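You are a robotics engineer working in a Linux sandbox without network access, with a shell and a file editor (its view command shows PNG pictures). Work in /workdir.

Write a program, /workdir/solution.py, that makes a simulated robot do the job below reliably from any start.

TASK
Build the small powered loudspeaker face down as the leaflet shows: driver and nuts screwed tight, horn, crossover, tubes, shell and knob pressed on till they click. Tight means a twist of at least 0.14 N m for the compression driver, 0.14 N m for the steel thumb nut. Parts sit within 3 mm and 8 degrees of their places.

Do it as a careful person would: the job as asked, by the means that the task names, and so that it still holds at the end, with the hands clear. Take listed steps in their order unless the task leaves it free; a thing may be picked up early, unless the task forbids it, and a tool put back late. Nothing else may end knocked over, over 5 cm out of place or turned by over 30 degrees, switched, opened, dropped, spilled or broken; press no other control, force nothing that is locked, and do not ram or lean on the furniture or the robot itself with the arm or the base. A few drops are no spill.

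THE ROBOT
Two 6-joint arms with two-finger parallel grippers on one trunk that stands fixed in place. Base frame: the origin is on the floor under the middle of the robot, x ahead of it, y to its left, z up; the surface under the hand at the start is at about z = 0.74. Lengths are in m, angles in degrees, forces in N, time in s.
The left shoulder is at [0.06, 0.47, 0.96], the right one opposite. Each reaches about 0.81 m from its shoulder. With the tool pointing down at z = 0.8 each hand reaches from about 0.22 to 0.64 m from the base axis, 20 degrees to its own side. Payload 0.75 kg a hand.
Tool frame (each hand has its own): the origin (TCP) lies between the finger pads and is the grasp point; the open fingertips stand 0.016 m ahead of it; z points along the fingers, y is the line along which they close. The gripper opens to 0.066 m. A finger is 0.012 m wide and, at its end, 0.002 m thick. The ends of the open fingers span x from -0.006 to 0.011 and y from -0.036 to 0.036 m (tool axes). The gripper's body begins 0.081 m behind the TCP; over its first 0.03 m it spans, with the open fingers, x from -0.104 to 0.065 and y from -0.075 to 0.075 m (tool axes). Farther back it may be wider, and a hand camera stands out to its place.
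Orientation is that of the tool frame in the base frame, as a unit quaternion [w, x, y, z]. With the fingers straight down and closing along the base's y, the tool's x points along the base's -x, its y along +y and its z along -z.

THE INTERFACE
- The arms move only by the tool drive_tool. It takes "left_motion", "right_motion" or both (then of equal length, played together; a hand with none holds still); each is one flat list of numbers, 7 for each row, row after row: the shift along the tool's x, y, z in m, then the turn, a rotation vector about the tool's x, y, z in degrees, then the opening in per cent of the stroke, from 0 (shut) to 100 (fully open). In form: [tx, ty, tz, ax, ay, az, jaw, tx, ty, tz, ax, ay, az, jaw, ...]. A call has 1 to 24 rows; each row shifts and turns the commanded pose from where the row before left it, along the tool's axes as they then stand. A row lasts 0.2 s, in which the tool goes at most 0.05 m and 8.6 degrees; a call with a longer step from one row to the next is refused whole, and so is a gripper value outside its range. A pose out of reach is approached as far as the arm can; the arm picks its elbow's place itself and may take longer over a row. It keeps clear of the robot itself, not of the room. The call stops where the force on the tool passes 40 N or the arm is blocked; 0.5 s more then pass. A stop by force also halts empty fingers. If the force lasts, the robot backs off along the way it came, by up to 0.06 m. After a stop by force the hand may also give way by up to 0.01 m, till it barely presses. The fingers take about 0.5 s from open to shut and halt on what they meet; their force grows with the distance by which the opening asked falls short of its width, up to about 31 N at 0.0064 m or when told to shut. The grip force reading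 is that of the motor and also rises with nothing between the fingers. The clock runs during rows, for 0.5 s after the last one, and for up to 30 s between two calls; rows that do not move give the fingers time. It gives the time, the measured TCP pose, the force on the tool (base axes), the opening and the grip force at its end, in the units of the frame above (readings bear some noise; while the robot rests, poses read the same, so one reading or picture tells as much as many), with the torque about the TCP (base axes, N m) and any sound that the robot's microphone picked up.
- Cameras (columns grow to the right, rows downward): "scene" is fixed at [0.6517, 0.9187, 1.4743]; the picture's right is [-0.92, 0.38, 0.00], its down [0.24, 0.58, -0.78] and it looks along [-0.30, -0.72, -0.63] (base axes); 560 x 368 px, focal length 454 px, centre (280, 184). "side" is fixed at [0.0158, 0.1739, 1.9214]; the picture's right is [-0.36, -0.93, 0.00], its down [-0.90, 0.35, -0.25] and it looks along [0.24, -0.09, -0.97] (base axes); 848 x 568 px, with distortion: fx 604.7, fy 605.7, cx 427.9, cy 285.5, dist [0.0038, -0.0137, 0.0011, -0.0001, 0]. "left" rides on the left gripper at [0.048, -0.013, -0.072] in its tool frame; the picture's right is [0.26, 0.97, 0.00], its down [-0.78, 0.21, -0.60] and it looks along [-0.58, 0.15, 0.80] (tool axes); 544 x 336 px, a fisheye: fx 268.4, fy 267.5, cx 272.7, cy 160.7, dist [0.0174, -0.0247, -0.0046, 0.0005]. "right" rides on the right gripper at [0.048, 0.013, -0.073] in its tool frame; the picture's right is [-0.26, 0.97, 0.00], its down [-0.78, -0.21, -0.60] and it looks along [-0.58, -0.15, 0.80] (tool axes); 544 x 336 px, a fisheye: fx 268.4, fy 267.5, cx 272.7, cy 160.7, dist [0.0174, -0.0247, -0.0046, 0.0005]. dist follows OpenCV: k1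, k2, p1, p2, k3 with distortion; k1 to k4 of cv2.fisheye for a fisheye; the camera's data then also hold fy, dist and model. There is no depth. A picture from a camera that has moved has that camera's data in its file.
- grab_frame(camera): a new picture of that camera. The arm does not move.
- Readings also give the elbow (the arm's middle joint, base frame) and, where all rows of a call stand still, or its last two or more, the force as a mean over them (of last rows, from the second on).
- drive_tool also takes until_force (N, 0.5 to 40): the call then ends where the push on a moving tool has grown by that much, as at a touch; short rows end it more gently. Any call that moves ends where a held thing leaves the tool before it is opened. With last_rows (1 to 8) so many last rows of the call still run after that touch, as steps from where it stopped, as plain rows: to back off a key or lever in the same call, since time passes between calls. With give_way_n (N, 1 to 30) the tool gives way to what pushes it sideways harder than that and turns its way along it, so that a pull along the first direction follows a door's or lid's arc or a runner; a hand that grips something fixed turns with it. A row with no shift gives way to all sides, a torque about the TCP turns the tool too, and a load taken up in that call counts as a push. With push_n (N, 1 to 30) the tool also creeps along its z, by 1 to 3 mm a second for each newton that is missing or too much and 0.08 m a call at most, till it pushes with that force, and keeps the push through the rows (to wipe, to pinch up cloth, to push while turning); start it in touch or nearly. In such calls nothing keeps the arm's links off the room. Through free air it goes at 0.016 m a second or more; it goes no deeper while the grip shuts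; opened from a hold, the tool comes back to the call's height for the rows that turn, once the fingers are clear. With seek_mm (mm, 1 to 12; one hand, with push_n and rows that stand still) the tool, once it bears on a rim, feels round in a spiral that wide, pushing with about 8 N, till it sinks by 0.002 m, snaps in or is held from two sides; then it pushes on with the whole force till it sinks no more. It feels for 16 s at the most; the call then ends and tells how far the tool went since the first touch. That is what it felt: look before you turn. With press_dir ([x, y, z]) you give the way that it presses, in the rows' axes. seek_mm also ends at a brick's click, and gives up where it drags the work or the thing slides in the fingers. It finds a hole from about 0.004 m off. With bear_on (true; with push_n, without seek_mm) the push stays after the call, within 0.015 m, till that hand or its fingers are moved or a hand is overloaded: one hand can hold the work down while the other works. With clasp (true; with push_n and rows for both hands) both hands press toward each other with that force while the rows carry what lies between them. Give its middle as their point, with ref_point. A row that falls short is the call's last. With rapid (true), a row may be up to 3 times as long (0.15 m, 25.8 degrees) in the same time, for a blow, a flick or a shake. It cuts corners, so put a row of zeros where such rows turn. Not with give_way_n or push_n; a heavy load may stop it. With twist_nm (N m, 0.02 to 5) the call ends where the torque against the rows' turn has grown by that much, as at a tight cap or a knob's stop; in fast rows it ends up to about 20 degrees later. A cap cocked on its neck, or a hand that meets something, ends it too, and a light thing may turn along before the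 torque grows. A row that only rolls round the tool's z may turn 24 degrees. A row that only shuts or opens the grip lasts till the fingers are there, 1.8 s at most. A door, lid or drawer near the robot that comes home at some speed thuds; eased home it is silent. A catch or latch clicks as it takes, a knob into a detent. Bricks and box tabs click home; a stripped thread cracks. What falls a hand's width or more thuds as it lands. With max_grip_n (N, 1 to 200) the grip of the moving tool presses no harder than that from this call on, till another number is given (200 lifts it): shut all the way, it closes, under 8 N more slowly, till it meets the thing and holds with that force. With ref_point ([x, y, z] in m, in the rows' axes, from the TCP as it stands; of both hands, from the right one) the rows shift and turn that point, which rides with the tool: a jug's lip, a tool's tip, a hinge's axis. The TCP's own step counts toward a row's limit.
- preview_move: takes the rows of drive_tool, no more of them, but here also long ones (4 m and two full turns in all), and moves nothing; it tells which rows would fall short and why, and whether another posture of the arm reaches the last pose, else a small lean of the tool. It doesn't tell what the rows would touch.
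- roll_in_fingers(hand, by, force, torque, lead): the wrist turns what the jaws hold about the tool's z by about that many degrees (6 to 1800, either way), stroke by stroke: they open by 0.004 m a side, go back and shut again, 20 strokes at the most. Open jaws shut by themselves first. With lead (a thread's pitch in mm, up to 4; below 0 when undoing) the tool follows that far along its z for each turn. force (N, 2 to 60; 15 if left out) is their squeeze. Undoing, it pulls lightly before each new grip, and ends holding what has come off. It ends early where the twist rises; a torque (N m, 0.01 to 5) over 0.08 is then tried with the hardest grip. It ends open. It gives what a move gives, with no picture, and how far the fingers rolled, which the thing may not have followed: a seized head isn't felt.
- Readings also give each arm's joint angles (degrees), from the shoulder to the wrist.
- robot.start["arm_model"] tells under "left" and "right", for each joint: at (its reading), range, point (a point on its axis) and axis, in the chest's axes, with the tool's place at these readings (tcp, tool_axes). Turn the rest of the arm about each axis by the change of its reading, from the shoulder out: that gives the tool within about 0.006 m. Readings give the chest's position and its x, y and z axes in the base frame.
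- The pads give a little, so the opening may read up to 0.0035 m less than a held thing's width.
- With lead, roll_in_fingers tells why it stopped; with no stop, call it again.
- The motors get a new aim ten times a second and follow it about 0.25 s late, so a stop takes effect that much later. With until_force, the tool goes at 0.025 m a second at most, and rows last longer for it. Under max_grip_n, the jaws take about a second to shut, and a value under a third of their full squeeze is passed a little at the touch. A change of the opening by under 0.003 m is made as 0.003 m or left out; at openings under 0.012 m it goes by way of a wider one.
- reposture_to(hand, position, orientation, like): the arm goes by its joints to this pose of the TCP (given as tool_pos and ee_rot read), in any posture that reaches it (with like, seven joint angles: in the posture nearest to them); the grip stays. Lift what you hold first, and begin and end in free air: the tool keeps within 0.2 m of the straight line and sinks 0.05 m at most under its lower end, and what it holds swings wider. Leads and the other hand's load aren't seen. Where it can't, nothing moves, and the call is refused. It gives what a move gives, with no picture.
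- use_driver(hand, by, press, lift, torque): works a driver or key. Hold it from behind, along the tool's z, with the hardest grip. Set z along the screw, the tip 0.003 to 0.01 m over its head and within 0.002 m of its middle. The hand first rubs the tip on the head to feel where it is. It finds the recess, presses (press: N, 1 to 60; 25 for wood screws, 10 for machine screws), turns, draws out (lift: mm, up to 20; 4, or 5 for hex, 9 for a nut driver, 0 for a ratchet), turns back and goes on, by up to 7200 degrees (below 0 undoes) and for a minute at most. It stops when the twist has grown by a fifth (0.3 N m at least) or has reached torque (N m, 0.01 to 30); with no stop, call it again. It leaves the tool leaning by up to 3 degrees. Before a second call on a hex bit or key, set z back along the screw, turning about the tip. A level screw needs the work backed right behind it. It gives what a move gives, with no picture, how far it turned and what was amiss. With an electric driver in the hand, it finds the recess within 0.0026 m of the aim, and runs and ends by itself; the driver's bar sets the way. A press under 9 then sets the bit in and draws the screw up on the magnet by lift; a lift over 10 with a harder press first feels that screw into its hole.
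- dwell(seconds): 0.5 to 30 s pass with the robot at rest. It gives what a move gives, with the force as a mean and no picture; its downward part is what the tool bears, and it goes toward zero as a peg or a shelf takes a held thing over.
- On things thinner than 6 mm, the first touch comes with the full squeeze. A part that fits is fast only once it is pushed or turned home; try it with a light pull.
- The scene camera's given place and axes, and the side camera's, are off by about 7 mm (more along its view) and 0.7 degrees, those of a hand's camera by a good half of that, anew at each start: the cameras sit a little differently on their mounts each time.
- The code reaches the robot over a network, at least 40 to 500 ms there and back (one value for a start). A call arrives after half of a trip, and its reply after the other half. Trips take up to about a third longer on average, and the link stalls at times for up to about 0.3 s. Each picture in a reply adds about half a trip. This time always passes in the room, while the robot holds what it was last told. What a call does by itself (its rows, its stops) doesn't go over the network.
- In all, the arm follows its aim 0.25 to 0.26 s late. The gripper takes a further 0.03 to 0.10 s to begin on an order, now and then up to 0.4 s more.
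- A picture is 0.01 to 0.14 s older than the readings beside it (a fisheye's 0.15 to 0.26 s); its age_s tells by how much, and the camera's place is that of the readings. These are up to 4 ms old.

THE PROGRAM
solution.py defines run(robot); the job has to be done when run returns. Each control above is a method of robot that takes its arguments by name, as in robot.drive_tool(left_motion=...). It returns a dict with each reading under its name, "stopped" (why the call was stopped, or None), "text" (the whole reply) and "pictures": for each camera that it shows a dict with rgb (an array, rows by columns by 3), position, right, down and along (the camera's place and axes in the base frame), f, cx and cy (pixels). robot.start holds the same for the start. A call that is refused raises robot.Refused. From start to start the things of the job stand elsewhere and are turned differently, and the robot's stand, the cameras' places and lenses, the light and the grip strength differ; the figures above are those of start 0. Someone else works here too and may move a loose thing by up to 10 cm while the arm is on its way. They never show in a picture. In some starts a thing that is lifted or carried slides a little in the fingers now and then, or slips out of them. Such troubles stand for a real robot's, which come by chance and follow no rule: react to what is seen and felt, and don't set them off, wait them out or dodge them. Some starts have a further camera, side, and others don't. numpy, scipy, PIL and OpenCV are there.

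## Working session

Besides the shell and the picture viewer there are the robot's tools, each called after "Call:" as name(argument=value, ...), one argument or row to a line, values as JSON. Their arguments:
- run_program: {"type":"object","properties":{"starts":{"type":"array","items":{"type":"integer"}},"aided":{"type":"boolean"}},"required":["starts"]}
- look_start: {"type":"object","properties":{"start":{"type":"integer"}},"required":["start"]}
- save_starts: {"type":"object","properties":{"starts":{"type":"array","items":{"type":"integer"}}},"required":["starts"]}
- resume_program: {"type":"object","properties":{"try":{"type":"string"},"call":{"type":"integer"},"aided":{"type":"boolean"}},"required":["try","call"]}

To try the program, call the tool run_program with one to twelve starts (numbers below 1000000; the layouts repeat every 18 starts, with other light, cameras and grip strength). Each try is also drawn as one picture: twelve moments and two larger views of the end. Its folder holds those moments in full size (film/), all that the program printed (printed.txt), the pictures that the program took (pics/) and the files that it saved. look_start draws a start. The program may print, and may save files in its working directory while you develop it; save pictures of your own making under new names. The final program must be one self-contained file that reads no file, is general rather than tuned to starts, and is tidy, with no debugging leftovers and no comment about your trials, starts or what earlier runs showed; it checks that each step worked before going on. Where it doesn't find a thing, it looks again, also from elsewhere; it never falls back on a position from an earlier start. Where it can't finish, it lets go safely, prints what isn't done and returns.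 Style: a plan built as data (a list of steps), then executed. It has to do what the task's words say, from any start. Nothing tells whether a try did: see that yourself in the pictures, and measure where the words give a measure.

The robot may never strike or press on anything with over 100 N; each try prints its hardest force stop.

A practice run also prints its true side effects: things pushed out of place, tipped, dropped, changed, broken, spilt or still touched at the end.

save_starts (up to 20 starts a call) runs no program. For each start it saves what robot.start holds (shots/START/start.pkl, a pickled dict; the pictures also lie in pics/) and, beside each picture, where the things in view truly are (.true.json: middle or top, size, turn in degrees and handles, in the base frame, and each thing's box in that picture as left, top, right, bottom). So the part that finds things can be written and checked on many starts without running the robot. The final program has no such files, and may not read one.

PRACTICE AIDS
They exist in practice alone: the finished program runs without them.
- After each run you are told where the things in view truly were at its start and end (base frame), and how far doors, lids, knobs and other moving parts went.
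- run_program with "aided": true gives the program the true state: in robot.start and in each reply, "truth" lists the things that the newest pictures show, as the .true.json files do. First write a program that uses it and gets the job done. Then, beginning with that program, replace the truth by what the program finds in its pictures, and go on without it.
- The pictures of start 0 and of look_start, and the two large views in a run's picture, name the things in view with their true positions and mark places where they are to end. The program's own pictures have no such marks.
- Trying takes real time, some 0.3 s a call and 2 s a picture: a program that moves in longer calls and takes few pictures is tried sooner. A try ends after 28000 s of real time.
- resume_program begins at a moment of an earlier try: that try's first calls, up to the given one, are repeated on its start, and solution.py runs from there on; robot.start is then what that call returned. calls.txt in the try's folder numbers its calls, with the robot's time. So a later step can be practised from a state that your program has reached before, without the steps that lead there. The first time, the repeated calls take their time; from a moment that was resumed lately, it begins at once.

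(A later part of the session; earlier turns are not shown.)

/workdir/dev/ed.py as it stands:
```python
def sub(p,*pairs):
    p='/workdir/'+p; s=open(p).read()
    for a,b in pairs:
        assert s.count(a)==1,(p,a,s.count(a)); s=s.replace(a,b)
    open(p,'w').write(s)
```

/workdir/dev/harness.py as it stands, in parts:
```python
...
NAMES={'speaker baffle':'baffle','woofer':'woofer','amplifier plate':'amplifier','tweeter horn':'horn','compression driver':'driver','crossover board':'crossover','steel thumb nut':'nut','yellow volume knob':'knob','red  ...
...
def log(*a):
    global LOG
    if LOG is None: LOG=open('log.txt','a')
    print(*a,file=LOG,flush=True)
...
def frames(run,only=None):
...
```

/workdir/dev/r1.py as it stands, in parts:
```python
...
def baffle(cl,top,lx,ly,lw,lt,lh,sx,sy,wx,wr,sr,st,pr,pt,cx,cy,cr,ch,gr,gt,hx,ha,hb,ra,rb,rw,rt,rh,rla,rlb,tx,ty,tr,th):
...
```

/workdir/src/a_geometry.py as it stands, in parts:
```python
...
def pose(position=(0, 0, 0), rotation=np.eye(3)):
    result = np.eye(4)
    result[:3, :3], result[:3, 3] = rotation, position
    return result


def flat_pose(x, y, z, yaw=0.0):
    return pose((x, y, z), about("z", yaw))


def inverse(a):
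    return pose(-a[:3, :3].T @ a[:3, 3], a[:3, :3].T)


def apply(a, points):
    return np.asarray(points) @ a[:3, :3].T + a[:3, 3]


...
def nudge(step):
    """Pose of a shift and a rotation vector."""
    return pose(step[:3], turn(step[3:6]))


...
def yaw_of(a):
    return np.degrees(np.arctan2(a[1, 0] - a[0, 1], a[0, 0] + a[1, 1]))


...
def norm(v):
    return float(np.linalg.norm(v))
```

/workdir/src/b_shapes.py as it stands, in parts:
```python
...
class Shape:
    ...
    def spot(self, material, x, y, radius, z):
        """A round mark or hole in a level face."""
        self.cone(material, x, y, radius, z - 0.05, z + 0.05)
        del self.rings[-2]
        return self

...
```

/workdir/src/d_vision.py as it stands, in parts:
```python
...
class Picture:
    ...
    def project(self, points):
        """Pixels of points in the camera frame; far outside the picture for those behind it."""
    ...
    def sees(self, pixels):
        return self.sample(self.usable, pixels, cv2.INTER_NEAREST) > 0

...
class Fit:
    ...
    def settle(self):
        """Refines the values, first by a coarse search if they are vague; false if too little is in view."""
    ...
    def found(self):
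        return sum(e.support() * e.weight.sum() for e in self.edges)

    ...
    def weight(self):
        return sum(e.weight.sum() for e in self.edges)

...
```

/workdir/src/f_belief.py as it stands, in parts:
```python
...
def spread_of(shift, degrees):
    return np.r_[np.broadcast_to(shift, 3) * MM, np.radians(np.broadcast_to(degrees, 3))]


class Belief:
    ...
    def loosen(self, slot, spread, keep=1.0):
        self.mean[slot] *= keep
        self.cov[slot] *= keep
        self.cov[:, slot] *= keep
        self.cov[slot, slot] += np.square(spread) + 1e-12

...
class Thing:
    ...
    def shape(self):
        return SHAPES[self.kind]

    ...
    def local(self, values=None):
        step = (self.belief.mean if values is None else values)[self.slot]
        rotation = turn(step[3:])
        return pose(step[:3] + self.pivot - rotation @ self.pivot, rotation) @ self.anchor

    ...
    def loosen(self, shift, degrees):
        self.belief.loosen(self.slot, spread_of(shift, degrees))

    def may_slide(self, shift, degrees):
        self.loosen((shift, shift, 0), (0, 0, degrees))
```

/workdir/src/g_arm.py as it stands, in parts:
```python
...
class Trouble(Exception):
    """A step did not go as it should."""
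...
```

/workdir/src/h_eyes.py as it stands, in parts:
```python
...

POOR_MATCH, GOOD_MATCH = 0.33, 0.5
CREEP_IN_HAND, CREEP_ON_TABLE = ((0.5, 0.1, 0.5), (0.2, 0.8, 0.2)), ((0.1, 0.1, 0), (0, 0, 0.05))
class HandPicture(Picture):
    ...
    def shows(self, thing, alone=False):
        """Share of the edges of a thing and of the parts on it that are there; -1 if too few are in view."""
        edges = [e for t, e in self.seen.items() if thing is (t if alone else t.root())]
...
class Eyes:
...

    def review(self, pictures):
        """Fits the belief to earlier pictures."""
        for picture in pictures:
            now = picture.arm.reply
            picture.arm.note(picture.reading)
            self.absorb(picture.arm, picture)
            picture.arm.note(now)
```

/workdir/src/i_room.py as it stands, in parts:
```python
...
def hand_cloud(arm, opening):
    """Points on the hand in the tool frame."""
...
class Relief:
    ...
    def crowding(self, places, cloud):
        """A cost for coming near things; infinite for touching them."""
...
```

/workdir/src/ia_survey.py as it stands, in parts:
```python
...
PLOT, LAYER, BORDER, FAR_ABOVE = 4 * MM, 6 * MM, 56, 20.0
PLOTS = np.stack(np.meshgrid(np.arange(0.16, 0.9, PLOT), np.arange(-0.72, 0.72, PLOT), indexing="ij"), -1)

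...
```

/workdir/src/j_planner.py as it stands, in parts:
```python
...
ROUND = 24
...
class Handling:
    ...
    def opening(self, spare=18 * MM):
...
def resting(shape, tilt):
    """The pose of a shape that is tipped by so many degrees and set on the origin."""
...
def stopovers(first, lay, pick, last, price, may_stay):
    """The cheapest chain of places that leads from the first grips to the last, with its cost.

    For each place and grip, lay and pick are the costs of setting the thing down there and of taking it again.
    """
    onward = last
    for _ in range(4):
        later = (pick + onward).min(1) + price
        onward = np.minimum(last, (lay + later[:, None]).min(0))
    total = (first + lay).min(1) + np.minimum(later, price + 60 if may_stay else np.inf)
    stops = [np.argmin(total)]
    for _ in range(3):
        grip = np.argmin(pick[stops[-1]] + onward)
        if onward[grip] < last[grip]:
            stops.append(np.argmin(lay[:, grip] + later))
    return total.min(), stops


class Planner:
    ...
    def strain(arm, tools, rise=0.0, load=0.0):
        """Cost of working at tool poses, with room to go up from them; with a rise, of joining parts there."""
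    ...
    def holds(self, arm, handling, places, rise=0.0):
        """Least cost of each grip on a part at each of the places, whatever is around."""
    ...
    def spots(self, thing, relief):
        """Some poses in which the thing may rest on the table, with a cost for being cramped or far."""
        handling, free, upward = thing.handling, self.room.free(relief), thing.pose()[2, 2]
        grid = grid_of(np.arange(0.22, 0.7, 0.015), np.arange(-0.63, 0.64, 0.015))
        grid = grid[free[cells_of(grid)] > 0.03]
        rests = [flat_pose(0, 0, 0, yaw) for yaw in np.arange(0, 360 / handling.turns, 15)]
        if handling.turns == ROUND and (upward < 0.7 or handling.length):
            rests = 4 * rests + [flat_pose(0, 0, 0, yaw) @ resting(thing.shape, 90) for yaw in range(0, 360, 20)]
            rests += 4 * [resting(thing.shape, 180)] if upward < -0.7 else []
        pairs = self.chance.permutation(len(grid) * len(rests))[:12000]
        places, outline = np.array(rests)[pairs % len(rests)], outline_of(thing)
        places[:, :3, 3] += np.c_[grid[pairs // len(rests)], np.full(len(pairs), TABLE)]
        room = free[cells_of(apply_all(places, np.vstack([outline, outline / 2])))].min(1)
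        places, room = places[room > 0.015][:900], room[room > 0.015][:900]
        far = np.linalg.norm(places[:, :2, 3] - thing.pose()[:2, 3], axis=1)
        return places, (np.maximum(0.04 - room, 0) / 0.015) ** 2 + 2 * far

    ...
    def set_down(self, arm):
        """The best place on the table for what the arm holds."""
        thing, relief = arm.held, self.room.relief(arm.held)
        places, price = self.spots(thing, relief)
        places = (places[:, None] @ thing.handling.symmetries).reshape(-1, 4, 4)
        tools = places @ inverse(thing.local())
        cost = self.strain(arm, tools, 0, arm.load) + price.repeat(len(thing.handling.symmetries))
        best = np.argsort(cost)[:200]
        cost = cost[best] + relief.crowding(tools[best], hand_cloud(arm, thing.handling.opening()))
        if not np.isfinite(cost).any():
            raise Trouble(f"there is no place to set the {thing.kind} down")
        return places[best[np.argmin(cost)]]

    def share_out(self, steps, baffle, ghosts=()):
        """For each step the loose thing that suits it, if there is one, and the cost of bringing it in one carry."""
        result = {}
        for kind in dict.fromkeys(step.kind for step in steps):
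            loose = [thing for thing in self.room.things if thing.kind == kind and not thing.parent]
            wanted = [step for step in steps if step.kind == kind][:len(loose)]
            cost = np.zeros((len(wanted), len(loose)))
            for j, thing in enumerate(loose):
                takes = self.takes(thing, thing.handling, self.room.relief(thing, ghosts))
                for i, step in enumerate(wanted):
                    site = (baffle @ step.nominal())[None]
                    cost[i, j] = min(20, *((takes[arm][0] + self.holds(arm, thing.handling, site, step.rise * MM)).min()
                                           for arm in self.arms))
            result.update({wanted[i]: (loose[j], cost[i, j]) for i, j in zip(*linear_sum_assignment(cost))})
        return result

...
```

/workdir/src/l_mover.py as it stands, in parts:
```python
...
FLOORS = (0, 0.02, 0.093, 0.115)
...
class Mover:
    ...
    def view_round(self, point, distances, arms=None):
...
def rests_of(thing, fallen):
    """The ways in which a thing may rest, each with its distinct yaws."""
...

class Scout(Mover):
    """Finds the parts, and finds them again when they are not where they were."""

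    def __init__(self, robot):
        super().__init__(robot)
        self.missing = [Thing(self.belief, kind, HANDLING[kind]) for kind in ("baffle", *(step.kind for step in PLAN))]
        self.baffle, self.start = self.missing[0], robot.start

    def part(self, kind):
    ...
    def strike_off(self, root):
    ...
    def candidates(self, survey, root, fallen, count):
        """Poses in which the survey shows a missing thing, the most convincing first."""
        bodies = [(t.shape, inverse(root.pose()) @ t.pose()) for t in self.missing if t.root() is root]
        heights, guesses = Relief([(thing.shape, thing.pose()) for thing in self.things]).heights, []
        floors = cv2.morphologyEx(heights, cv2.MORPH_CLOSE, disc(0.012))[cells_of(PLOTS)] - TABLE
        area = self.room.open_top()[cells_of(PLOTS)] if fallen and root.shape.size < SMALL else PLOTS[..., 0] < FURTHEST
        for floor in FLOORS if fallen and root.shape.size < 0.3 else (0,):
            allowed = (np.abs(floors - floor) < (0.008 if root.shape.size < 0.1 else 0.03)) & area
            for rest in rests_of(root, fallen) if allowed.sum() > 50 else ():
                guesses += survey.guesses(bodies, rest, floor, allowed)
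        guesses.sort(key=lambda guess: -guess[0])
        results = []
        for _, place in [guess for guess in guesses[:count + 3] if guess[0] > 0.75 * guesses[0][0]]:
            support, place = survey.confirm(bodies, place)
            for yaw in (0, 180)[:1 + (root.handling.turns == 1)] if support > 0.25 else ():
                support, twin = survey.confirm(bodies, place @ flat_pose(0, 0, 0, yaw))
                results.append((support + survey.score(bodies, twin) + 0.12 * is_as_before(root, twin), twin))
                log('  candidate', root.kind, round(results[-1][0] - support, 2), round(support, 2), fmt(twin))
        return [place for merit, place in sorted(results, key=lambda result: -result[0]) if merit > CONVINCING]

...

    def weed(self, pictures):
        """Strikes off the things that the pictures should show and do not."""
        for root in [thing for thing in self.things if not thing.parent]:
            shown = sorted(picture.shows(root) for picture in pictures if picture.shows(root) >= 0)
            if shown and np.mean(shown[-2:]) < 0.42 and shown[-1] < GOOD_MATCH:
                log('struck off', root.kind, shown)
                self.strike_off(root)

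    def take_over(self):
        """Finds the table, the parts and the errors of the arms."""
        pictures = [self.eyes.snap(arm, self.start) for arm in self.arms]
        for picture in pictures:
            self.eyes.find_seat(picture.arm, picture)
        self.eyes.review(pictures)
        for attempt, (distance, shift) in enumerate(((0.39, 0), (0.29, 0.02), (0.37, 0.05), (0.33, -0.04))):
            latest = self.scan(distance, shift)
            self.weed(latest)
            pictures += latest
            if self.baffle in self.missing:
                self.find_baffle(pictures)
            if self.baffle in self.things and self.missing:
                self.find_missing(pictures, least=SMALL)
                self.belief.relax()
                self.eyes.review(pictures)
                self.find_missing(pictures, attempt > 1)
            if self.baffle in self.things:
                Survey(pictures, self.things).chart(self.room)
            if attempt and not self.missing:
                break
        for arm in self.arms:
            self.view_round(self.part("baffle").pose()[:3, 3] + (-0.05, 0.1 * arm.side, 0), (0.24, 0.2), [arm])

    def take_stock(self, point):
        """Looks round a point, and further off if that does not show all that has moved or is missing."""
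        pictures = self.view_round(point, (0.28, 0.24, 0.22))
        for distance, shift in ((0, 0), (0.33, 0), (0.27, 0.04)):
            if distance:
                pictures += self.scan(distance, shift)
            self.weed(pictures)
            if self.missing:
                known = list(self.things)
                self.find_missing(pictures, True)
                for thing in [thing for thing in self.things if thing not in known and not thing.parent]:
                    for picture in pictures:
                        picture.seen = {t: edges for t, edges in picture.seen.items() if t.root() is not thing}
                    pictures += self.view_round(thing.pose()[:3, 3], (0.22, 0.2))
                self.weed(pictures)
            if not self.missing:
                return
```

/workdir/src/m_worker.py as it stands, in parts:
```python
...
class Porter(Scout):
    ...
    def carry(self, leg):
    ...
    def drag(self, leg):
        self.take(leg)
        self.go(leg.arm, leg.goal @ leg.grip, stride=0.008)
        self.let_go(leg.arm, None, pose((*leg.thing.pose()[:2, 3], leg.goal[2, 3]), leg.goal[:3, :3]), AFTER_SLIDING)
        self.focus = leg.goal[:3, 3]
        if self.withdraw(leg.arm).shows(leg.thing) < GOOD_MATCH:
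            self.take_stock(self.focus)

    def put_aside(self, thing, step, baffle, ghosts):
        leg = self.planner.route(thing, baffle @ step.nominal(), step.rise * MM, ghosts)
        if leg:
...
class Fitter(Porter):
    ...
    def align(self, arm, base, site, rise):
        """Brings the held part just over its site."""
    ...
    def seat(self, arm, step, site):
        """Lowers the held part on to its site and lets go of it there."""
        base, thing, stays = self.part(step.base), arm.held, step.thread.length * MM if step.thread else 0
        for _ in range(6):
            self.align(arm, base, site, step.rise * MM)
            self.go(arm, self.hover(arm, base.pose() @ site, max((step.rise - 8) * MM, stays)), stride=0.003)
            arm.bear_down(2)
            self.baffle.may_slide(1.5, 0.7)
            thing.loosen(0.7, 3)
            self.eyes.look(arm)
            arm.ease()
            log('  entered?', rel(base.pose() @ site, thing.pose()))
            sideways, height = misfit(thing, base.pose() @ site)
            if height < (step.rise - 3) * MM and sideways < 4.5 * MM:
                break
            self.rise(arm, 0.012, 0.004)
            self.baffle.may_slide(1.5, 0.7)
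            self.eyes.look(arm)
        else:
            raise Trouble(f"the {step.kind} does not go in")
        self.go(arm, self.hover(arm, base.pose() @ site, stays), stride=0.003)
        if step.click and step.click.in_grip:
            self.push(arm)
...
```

View /workdir/view/m.png

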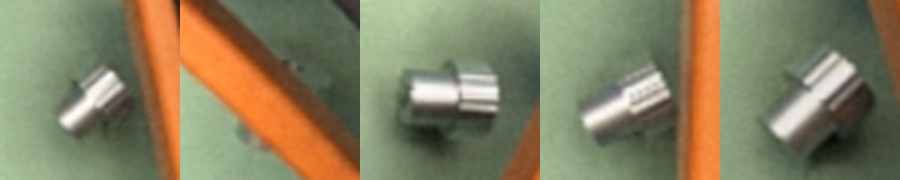

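```bash
cd /workdir && cat > /tmp/fl.py <<'EOF'
import sys; sys.path.insert(0,'/workdir/dev')
from harness import *
def excess(F,shape,place,others):
    pivot=pose(apply(place,shape.corners.mean(0)))
    fit=Fit(F.picture,lambda s:[(shape,inverse(F.camera)@pivot@nudge(s)@inverse(pivot)@place)],others,np.diag(spread_of((2.5,2.5,1),(1,1,8))**2),2.0)
    return (fit.found(),fit.weight()) if fit.settle() else (0,0)
res={}
rng=np.random.default_rng(0)
for run in sys.argv[1:]:
    last={}
    for F in frames(run):
        for i,(k,T,held,par) in enumerate(F.things):
            if k not in('nut','knob','driver') or par: continue
            sh=SHAPES[k]; c=apply(T,sh.corners.mean(0)); p=apply(inverse(F.camera),c[None])
            if not .15<norm(p)<.26 or not F.picture.sees(F.picture.project(p))[0] or abs(p[0,0])>.07: continue
            us=[u for u in F.truth if NAMES.get(u['name'])==k and norm(c-u['centre'])<.008]
            if not us: continue
            tt=int(round(us[0]['tilt']/90)*90); key=(k,tuple(us[0]['centre']))
            others=F.fingers+[(SHAPES[kk],P) for j,(kk,P) in enumerate(F.bodies) if j!=i]
            prev=last.get(key); last[key]=(F,others)
            if not prev or F.n-prev[0].n>4: continue
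            if tt==0 and rng.random()>(.15 if k=='nut' else .3): continue
            if k=='knob' and tt==180 and rng.random()>.3: continue
            floor=apply(T,sh.corners)[:,2].min(); c=apply(T,(sh.corners.min(0)+sh.corners.max(0))/2)
            H=[(0,0),(180,0)]+[(90,y) for y in range(0,360,20)]
            sc=np.array([np.sum([excess(G,sh,flat_pose(*c[:2],floor,y)@resting(sh,t),o) for G,o in (prev,(F,others))],0) for t,y in H])
            for name,m in (('ex',sc[:,0]-.5*sc[:,1]),('su',100*sc[:,0]/np.maximum(sc[:,1],1))):
                by={t:m[[h[0]==t for h in H]].max() for t in (0,90,180)}
                res.setdefault((k,tt,name),[]).append(round(by[tt]-max(v for t,v in by.items() if t!=tt),1))
for k,v in sorted(res.items()): print(k,len(v),np.sort(v)[:16])
EOF
time python3 /tmp/fl.py 023_start55 023_start62 023_start67 023_start61 023_start54 022_start30 2>&1 | cut -c1-220
```

```text
('driver', 0, 'ex') 3 [ 32.4  98.  108.4]
('driver', 0, 'su') 3 [ 8.9 21.1 28.8]
('driver', 180, 'ex') 2 [ 13.4 119.5]
('driver', 180, 'su') 2 [ 8.5 23.7]
('knob', 0, 'ex') 10 [ 0.   0.   0.   4.  12.3 12.5 13.2 13.4 13.6 16.5]
('knob', 0, 'su') 10 [-35.    0.    0.    6.7   7.9   8.5   9.2  10.8  11.2  14.1]
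('knob', 180, 'ex') 7 [ 7.8  9.4  9.9 10.3 10.6 12.6 14.1]
('knob', 180, 'su') 7 [-1.2  0.4  0.8  3.2  5.3  8.1 14.9]
('nut', 0, 'ex') 11 [-1.   2.9 15.8 20.1 22.5 28.1 36.8 40.4 41.1 44.4 46.2]
('nut', 0, 'su') 11 [-3.7  1.4 18.2 18.8 25.8 30.7 30.9 32.  32.2 36.3 37.5]
('nut', 90, 'ex') 5 [ 5.4 10.6 20.7 21.6 28.1]
('nut', 90, 'su') 5 [ 5.8 10.8 17.7 21.3 25.6]
real	0m59.933s
user	0m56.051s
sys	0m3.521s
```

```bash
cd /workdir && for s in 54 62; do grep -A5 "^found nut.*,8[0-9][0-9]\.[0-9])" runs/023_start$s/log.txt | grep -v drive_tool | sed 's/\(shel\|ampl\|baff\|woof\|driv\|horn\|tube\|cros\):[^ ]*\( tilt [^ ]*\)\? //g' | cut -c1-150 | head -24; done; grep -B8 "^found nut.*,8[0-9][0-9]\.[0-9])" runs/023_start54/log.txt | grep candidate | head
```

```text
found nut (336.3,30.5,855.0) yaw 0.0 tilt 0.0
  #1195 look left 0.7s nut:0.75/12[6,1,0] nut:0.56/25[-10,-116,-2]
  #1197 look left 0.7s nut:0.81/22[6,1,0] nut:0.23/26[-10,-116,-2]
--
found nut (336.8,27.5,877.0) yaw 0.0 tilt 180.0
  #1254 look left 0.7s nut:0.81/20[6,1,0] nut:0.60/16[-7,-115,-0] knob:0.65/6[4,2,0]
  #1256 look left 0.6s nut:0.86/22[6,1,0] nut:0.58/15[-5,-115,-4]
--
found nut (340.7,27.7,877.0) yaw 0.0 tilt 180.0
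  #1274 look left 0.6s nut:0.78/18[6,1,0] nut:0.54/16[-6,-115,-2] knob:0.69/7[4,2,0]
  #1276 look left 0.6s nut:0.92/22[5,1,0] nut:0.43/15[-5,-115,-4]
found nut (335.7,77.3,855.0) yaw -0.0 tilt 0.0
  #1126 look left 0.6s nut:0.43/21[-17,-85,1] nut:0.74/17[1,-3,0] knob:0.67/16[3,-3,0]
  #1128 look left 0.6s nut:0.54/29[-4,-94,2] knob:0.76/17[3,-3,0]
fit first plate nut
--
found nut (502.4,-83.4,865.5) yaw -96.8 tilt 90.0
  #1219 look right 0.5s nut:0.17/27[58,-156,90]
  #1221 look right 0.2s nut:0.35/35[59,-160,93]
struck off nut [np.float64(0.16627846226937887), np.float64(0.3495018809585995)]
--
found nut (357.8,5.4,865.5) yaw -14.4 tilt 90.0
  #1343 look left 0.7s nut:0.73/25[3,-4,0] nut:0.50/28[-22,-117,-6] knob:0.63/15[3,-2,0]
  #1345 look left 0.6s nut:0.79/22[3,-4,0] nut:0.35/20[-22,-117,-6]
fit second plate nut
--
found nut (340.6,163.4,855.0) yaw 0.0 tilt 0.0
  candidate knob 0.95 0.45 (276.7,307.1,751.0) yaw 168.2 tilt 90.0
  candidate knob 0.81 0.76 (269.6,309.1,740.0) yaw -0.0 tilt 0.0
  candidate knob 0.81 0.77 (269.6,309.1,757.0) yaw 0.0 tilt 180.0
found knob (269.6,309.1,757.0) yaw 0.0 tilt 180.0
--
found nut (515.7,93.7,855.0) yaw -0.0 tilt 0.0
  #1436 look left 0.4s nut:0.22/28[64,-157,91]
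  #1438 look left 0.3s nut:0.02/36[64,-157,91]
  candidate nut 0.68 0.54 (338.8,29.4,877.0) yaw 0.0 tilt 180.0
  candidate nut 0.63 0.39 (346.1,19.1,865.5) yaw 130.7 tilt 90.0
  candidate nut 0.78 0.58 (336.3,30.5,855.0) yaw 0.0 tilt 0.0
  candidate nut 0.6 0.37 (352.9,24.2,865.5) yaw 168.2 tilt 90.0
  candidate nut 0.63 0.54 (336.8,27.5,877.0) yaw 0.0 tilt 180.0
  candidate nut 0.82 0.61 (340.7,27.7,877.0) yaw 0.0 tilt 180.0
```

```bash
cd /workdir && cat > /tmp/e2.py <<'EOF'
import sys; sys.path.insert(0,'/workdir/dev')
from ed import sub
sub('src/h_eyes.py',
('''    def review(self, pictures):''','''    def surplus(self, picture, thing, place):
        """By how much the edges that a thing would have near a place are more there than not."""
        view, pivot = inverse(picture.pose), pose(apply(place, thing.shape.corners.mean(0)))
        others = picture.fingers + [(t.shape, view @ t.pose()) for t in self.things if t is not thing]
        fit = Fit(picture, lambda step: [(thing.shape, view @ pivot @ nudge(step) @ inverse(pivot) @ place)], others,
                  np.diag(spread_of((2.5, 2.5, 1), (1, 1, 8)) ** 2), 2.0)
        return fit.found() - 0.5 * fit.weight() if fit.settle() else 0.0

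    def review(self, pictures):'''))
sub('src/ia_survey.py',('np.arange(-0.72, 0.72, PLOT)','np.arange(-0.78, 0.78, PLOT)'))
sub('src/l_mover.py',
('''        for floor in FLOORS if fallen and root.shape.size < 0.3 else (0,):
            allowed = (np.abs(floors - floor) < (0.008 if root.shape.size < 0.1 else 0.03)) & area
''','''        nearby = np.linalg.norm(PLOTS - root.pose()[:2, 3], axis=-1) < 0.13
        for floor in FLOORS if fallen and root.shape.size < 0.3 else (0,):
            allowed = (np.abs(floors - floor) < (0.008 if root.shape.size < 0.1 else 0.03)) & area
            allowed &= nearby | (floor < 0.05)
'''),
('''    def weed(self, pictures):
        """Strikes off the things that the pictures should show and do not."""
        for root in [thing for thing in self.things if not thing.parent]:
            shown = sorted(picture.shows(root) for picture in pictures if picture.shows(root) >= 0)
            if shown and np.mean(shown[-2:]) < 0.42 and shown[-1] < GOOD_MATCH:
                log('struck off', root.kind, shown)
                self.strike_off(root)
''','''    def look_over(self, thing):
        size = thing.shape.size
        return self.view_round(apply(thing.pose(), thing.shape.corners.mean(0)), (0.21 + size / 4, 0.19 + size / 4))

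    def make_out(self, thing, pictures):
        """Makes out from close pictures how a thing that may have fallen has come to rest."""
        corners = apply(thing.pose(), thing.shape.corners)
        if thing.handling.turns == ROUND and not thing.handling.length:
            foot = (*(corners.min(0) + corners.max(0))[:2] / 2, corners[:, 2].min())
            places = [flat_pose(*foot, yaw) @ rest for rest, yaws in rests_of(thing, True) for yaw in yaws[::2]]
            merits = [sum(self.eyes.surplus(picture, thing, place) for picture in pictures)
                      for place in (*places, thing.pose())]
            log('  rests', thing.kind, np.round(merits))
            if max(merits) > merits[-1] + 3:
                thing.put(None, places[np.argmax(merits)], spread_of((3, 3, 1), (1, 1, 10)))
                self.eyes.review(pictures)
        elif thing is not self.baffle and 0 <= best_match(thing, pictures) < GOOD_MATCH:
            thing.loosen(5, 6)
            self.eyes.review(pictures)

    def weed(self, pictures):
        """Strikes off the things that the pictures should show and do not; in doubt it adds closer ones."""
        for root in [thing for thing in self.things if not thing.parent]:
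            match = best_match(root, pictures)
            if 0.12 < match < FAIR_MATCH:
                pictures += self.look_over(root)
                match = best_match(root, pictures)
            if 0 <= match < FAIR_MATCH:
                log('struck off', root.kind, round(match, 2))
                self.strike_off(root)

    def sight_baffle(self, distances):
        for arm in self.arms:
            self.view_round(self.part("baffle").pose()[:3, 3] + (-0.05, 0.1 * arm.side, 0), distances, [arm])
'''),
('''        for arm in self.arms:
            self.view_round(self.part("baffle").pose()[:3, 3] + (-0.05, 0.1 * arm.side, 0), (0.24, 0.2), [arm])

    def take_stock''','''        self.sight_baffle((0.24, 0.2))

    def take_stock'''),
('''                    pictures += self.view_round(thing.pose()[:3, 3], (0.22, 0.2))
''','''                    closer = self.look_over(thing)
                    self.make_out(thing, closer)
                    pictures += closer
'''),
('''class Scout(Mover):''','''def best_match(thing, pictures):
    """How well the two best pictures show a thing; -1 if none has it in view."""
    shown = sorted(picture.shows(thing) for picture in pictures if picture.shows(thing) >= 0)
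    return max(np.mean(shown[-2:]), shown[-1] - 0.1) if shown else -1.0


class Scout(Mover):'''))
sub('src/h_eyes.py',('POOR_MATCH, GOOD_MATCH = 0.33, 0.5','POOR_MATCH, FAIR_MATCH, GOOD_MATCH = 0.33, 0.41, 0.5'))
sub('src/j_planner.py',
('(np.maximum(0.04 - room, 0) / 0.015) ** 2 + 2 * far','(np.maximum(0.04 - room, 0) / 0.015) ** 2 + 4 * far'),
('''        """The best place on the table for what the arm holds."""
        thing, relief = arm.held, self.room.relief(arm.held)
        places, price = self.spots(thing, relief)
        places = (places[:, None] @ thing.handling.symmetries).reshape(-1, 4, 4)
        tools = places @ inverse(thing.local())
        cost = self.strain(arm, tools, 0, arm.load) + price.repeat(len(thing.handling.symmetries))
        best = np.argsort(cost)[:200]
        cost = cost[best] + relief.crowding(tools[best], hand_cloud(arm, thing.handling.opening()))
        if not np.isfinite(cost).any():
            raise Trouble(f"there is no place to set the {thing.kind} down")
        return places[best[np.argmin(cost)]]
''','''        """The best place on the table for what the arm holds; if it cannot rest properly, just as it hangs."""
        thing, relief = arm.held, self.room.relief(arm.held)
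        spots, price = self.spots(thing, relief)
        hanging = pose(rotation=DOWN) @ thing.local()
        height = TABLE + max(-apply(hanging, thing.shape.corners)[:, 2].min(), 0.02)
        for places in (spots[:, None] @ thing.handling.symmetries,
                       np.array([[flat_pose(*spot[:2, 3], height, yaw_of(spot)) @ hanging] for spot in spots])):
            cost = (self.strain(arm, places @ inverse(thing.local()), 0, arm.load) + price[:, None]).ravel()
            best = np.argsort(cost)[:200]
            places = places.reshape(-1, 4, 4)[best]
            cloud = hand_cloud(arm, thing.handling.opening())
            cost = cost[best] + relief.crowding(places @ inverse(thing.local()), cloud)
            if np.isfinite(cost).any():
                return places[np.argmin(cost)]
        raise Trouble(f"there is no place to set the {thing.kind} down")
'''),
('''        """For each step the loose thing that suits it, if there is one, and the cost of bringing it in one carry."""
''','''        """For each step the loose thing that suits it, if there is one, and the cost of bringing it in one carry.

        A thing that is loose on top of others comes first.
        """
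'''),
('''            result.update({wanted[i]: (loose[j], cost[i, j]) for i, j in zip(*linear_sum_assignment(cost))})
''','''            on_top = [apply(thing.pose(), thing.shape.corners)[:, 2].min() > TABLE + 0.012 for thing in loose]
            pairs = zip(*linear_sum_assignment(cost - 25 * np.outer(np.arange(len(wanted)) == 0, on_top)))
            result.update({wanted[i]: (loose[j], cost[i, j]) for i, j in pairs})
'''))
sub('src/m_worker.py',
('''        for _ in range(6):
            self.align(''','''        for _ in range(4):
            self.align('''),
('sideways < 4.5 * MM:\n                break','sideways < 7 * MM:\n                break'),
('''                    self.take_stock(self.focus)
                return action(steps)''','''                    self.take_stock(self.focus)
                    self.baffle.may_slide(5, 2)
                    self.sight_baffle((0.32, 0.27))
                return action(steps)'''))
EOF
python3 /tmp/e2.py && python3 dev/build.py | tail -5 && sed -n 1,60p dev/p4.py && cat dev/fz.py | head -70
```

```text
2545 lines
"""dry run of the planner on the surveyed layouts"""
from harness import *
import harness; harness.log=lambda *a:None
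def load_found(s):
    w=pickle.load(open(f'/tmp/found{s}.pkl','rb')); tr=start_truth(s)
    for t in w.things:
        i=min((i for i,(k,T) in enumerate(tr) if k==t.kind),key=lambda i:norm(tr[i][1][:3,3]-t.pose()[:3,3])); t.put(None,tr.pop(i)[1],ON_TABLE); t.handling=HANDLING[t.kind]
    w.progress={}; return w
def dry(s):
    w=load_found(s); out=[]; ims=[]
    def tl(T): return '%.0f'%angle_between(-T[:3,2],UP)
    def carry(leg,tag=''):
        out.append(f"{tag}{leg.thing.kind[:3]}{leg.arm.hand[0].upper()}{tl(leg.thing.pose()@leg.twin@leg.grip)}/{tl(leg.goal@leg.grip)}{'' if leg.last else '>'}"); leg.thing.put(None,leg.goal,ON_TABLE); w.cur=leg.thing
    def seat(arm,step,site): w.cur.put(w.part(step.base),site,SEATED); w.placed[step]=w.cur; w.sites[step]=site; w.progress[step]=Progress(); w.arms[0].clicks+=1
    def screw(step):
        a,y,sp=w.planner.stroke(w.placed[step]); out.append(f'({a and a.hand[0]}{sp:.0f})')
    nop=lambda *a:None
    w.carry,w.seat,w.drag,w.screw,w.inspect=carry,seat,lambda leg:carry(leg,'~'),screw,nop; t0=time.time()
    try:
        w.restation(PLAN); ims.append(show_room(w.room))
        for i,st in enumerate(PLAN):
            w.fit(PLAN[i:])
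            if st.kind=='shell':
                out.append('poke'+'/'.join('%.0f'%min(w.planner.poke(a,apply(w.placed[st].pose(),np.array(p)*MM),0)[1] for a in w.arms) for p in st.click.points))
    except Trouble as e: out.append('FAIL '+str(e)); ims=[show_room(w.room)]; del w.carry,w.seat,w.drag,w.screw,w.inspect; pickle.dump(w,open(f'/tmp/w{s}.pkl','wb'))
    print(s,'%.0fs'%(time.time()-t0),' '.join(out),flush=True); return ims
if __name__=='__main__':
    from multiprocessing import Pool
    mont(sum(Pool(2).map(dry,list(map(int,sys.argv[1:])) or range(18),1),[]),'/workdir/view/a.png',4,.6)
"""fz.py procs first last | fz.py 1 seed.. : planner fuzz (noise, moved things, drops, tube flips)"""
import os; os.environ["OMP_NUM_THREADS"]=os.environ["OPENBLAS_NUM_THREADS"]="1"
from p4 import *
import io,contextlib
def fuzz(seed,show=False):
    rng=np.random.default_rng(seed); s=seed%18; w=load_found(27 if s==9 else s); out=[]
    def jog(T,mm,deg): return slid(T,np.array([[*rng.normal(0,mm*MM,2),rng.normal(0,deg)]]))[0]
    for t in w.things: t.put(None,jog(t.pose(),2,1.5),ON_TABLE)
    ev={int(rng.integers(0,22)):'move',int(rng.integers(0,22)):'drop',int(rng.integers(0,22)):'move'}; n=[0]; bad={t for t in w.things if t.kind=='tube' and rng.random()<.6}
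    def tl(T): return '%.0f'%angle_between(-T[:3,2],UP)
    def fits(t,T,gap):
        free=w.room.free(w.room.relief(t)); p=apply(T,t.shape.skin(.005)); return free[cells_of(p)].min()>gap
    def event(leg):
        t=leg.thing; kind=ev.get(n[0]); n[0]+=1; T=t.pose()
        if not kind or apply(T,t.shape.corners)[:,2].min()>TABLE+.004: return
        for _ in range(200):
            if kind=='move':
                a=rng.uniform(0,7); d=rng.uniform(.04,.1); P=pose((d*np.cos(a),d*np.sin(a),0))@T; gap=.008
            else:
                gap=.003; u=rng.random()
                if t.handling.turns==ROUND and t.kind!='driver':
                    P=flat_pose(*(T[:2,3]+rng.normal(0,.03,2)),TABLE,rng.uniform(0,360))@resting(t.shape,90 if u<.6 or t.kind=='tube' else 0 if u<.85 else 180)
                else: P=jog(T,12,12)
            if fits(t,P,gap):
                t.put(None,P,ON_TABLE); out.append(f'[{kind} {t.kind} {fmt(P)}]'); raise Trouble(kind)
    def carry(leg,tag=''):
        if leg.thing.kind!='baffle': event(leg)
        out.append(f"{tag}{leg.thing.kind[:3]}{leg.arm.hand[0].upper()}{tl(leg.thing.pose()@leg.twin@leg.grip)}/{tl(leg.goal@leg.grip)}{'' if leg.last else '>'}"); leg.thing.put(None,jog(leg.goal,*((3,2) if tag else (1,1))),ON_TABLE); w.cur=leg.thing
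    def seat(arm,step,site):
        t=w.cur; t.put(w.part(step.base),site,SEATED); w.placed[step]=t; w.sites[step]=site; w.progress[step]=Progress(); w.arms[0].clicks+=t not in bad; bad.discard(t)
        w.baffle.put(None,jog(w.baffle.pose(),1,.4),ON_TABLE)
    def screw(step):
        a,y,sp=w.planner.stroke(w.placed[step]); out.append(f'({a and a.hand[0]}{sp:.0f})')
        if sp<50: w.restation(PLAN[PLAN.index(step):]); raise Trouble('no room to turn')
    def press_on(step):
        if step.kind=='shell': pass
    nop=lambda *a:None
    w.carry,w.seat,w.drag,w.screw,w.inspect,w.press_on=carry,seat,lambda leg:carry(leg,'~'),screw,nop,nop; t0=time.process_time()
    def persist(action,steps):
        same=0
        for attempt in range(TRIES):
            before=len(out)
            try: return action(steps)
            except Trouble as e:
                last=e; same=same+1 if len(out)==before else 0
                if str(e) not in('move','drop','the tube does not click'): out.append(f'!{e}!')
                if same==2: break
        raise Trouble(f'{steps[0].name}: {last}')
    res='ok'
    try:
        persist(w.restation,PLAN)
        for i,st in enumerate(PLAN):
            persist(w.fit,PLAN[i:])
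            if st.kind=='shell' and all(np.isinf(min(w.planner.poke(a,apply(w.placed[st].pose(),np.array(p)*MM),0)[1] for a in w.arms)) for p in st.click.points): out.append('!nopoke!')
    except Trouble as e:
        res='FAIL '+str(e); show_room(w.room,f'/tmp/fz{seed}.png'); del w.carry,w.seat,w.drag,w.screw,w.inspect,w.press_on; pickle.dump(w,open(f'/tmp/fz{seed}.pkl','wb'))
    except Exception:
        import traceback; res='CRASH '+traceback.format_exc()[-400:]
    print(seed,s,res,'%.0fs'%(time.process_time()-t0),'|',' '.join(out),flush=True)
if __name__=='__main__':
    from multiprocessing import Pool
    a=sys.argv[2:]; seeds=range(int(a[0]),int(a[2])) if len(a)==3 and a[1]=='to' else list(map(int,a))
    Pool(int(sys.argv[1]),maxtasksperchild=4).map(fuzz,seeds,1)
```

```bash
cd /workdir && python3 dev/build.py dev && cat solution.py && cd dev && timeout 280 python3 fz.py 2 3 21 2>&1 | cut -c1-330; cd .. && rm -rf runs/019_* runs/021_*/pics runs/021_*/calls.pkl
```

```text
import os,sys
os.environ["OMP_NUM_THREADS"]=os.environ["OPENBLAS_NUM_THREADS"]="1"
sys.path.insert(0,'/workdir/dev')
from harness import *
def run(robot): dev_run(robot)
21 3 ok 30s | [move tube (355.6,29.7,753.0) yaw -27.0 tilt 90.0] tubL2/2> nutL0/0> ~bafL0/0 wooR24/24 nutL0/0 (l330) nutL24/24 (l329) croR8/8 horR0/0 driR8/8 (r329) tubL42/48 tubR16/16> tubR48/42> tubR42/48> tubR16/16 [move tube (313.9,-104.4,753.0) yaw -100.8 tilt 90.0] tubR6/6> tubR50/40 tubR40/50> tubR50/40 sheL8/8 [drop ampl
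3 3 ok 33s | tubL2/2> ~bafL8/8 wooR32/32 nutL0/0 (l320) nutL24/24 (l329) [move crossover (438.0,-532.9,740.0) yaw -121.6 tilt 0.0] croR8/8 horR0/0 driR0/0 (r329) tubL50/40> tubR16/16 tubR2/2> tubR50/40 nutL0/0> sheL8/8 ampR0/0> ampR24/24 nutL0/0 (l329) nutR16/16 (r319) [drop knob (323.6,-247.4,740.0) yaw -24.5 tilt 0.0] knoR24/2
```

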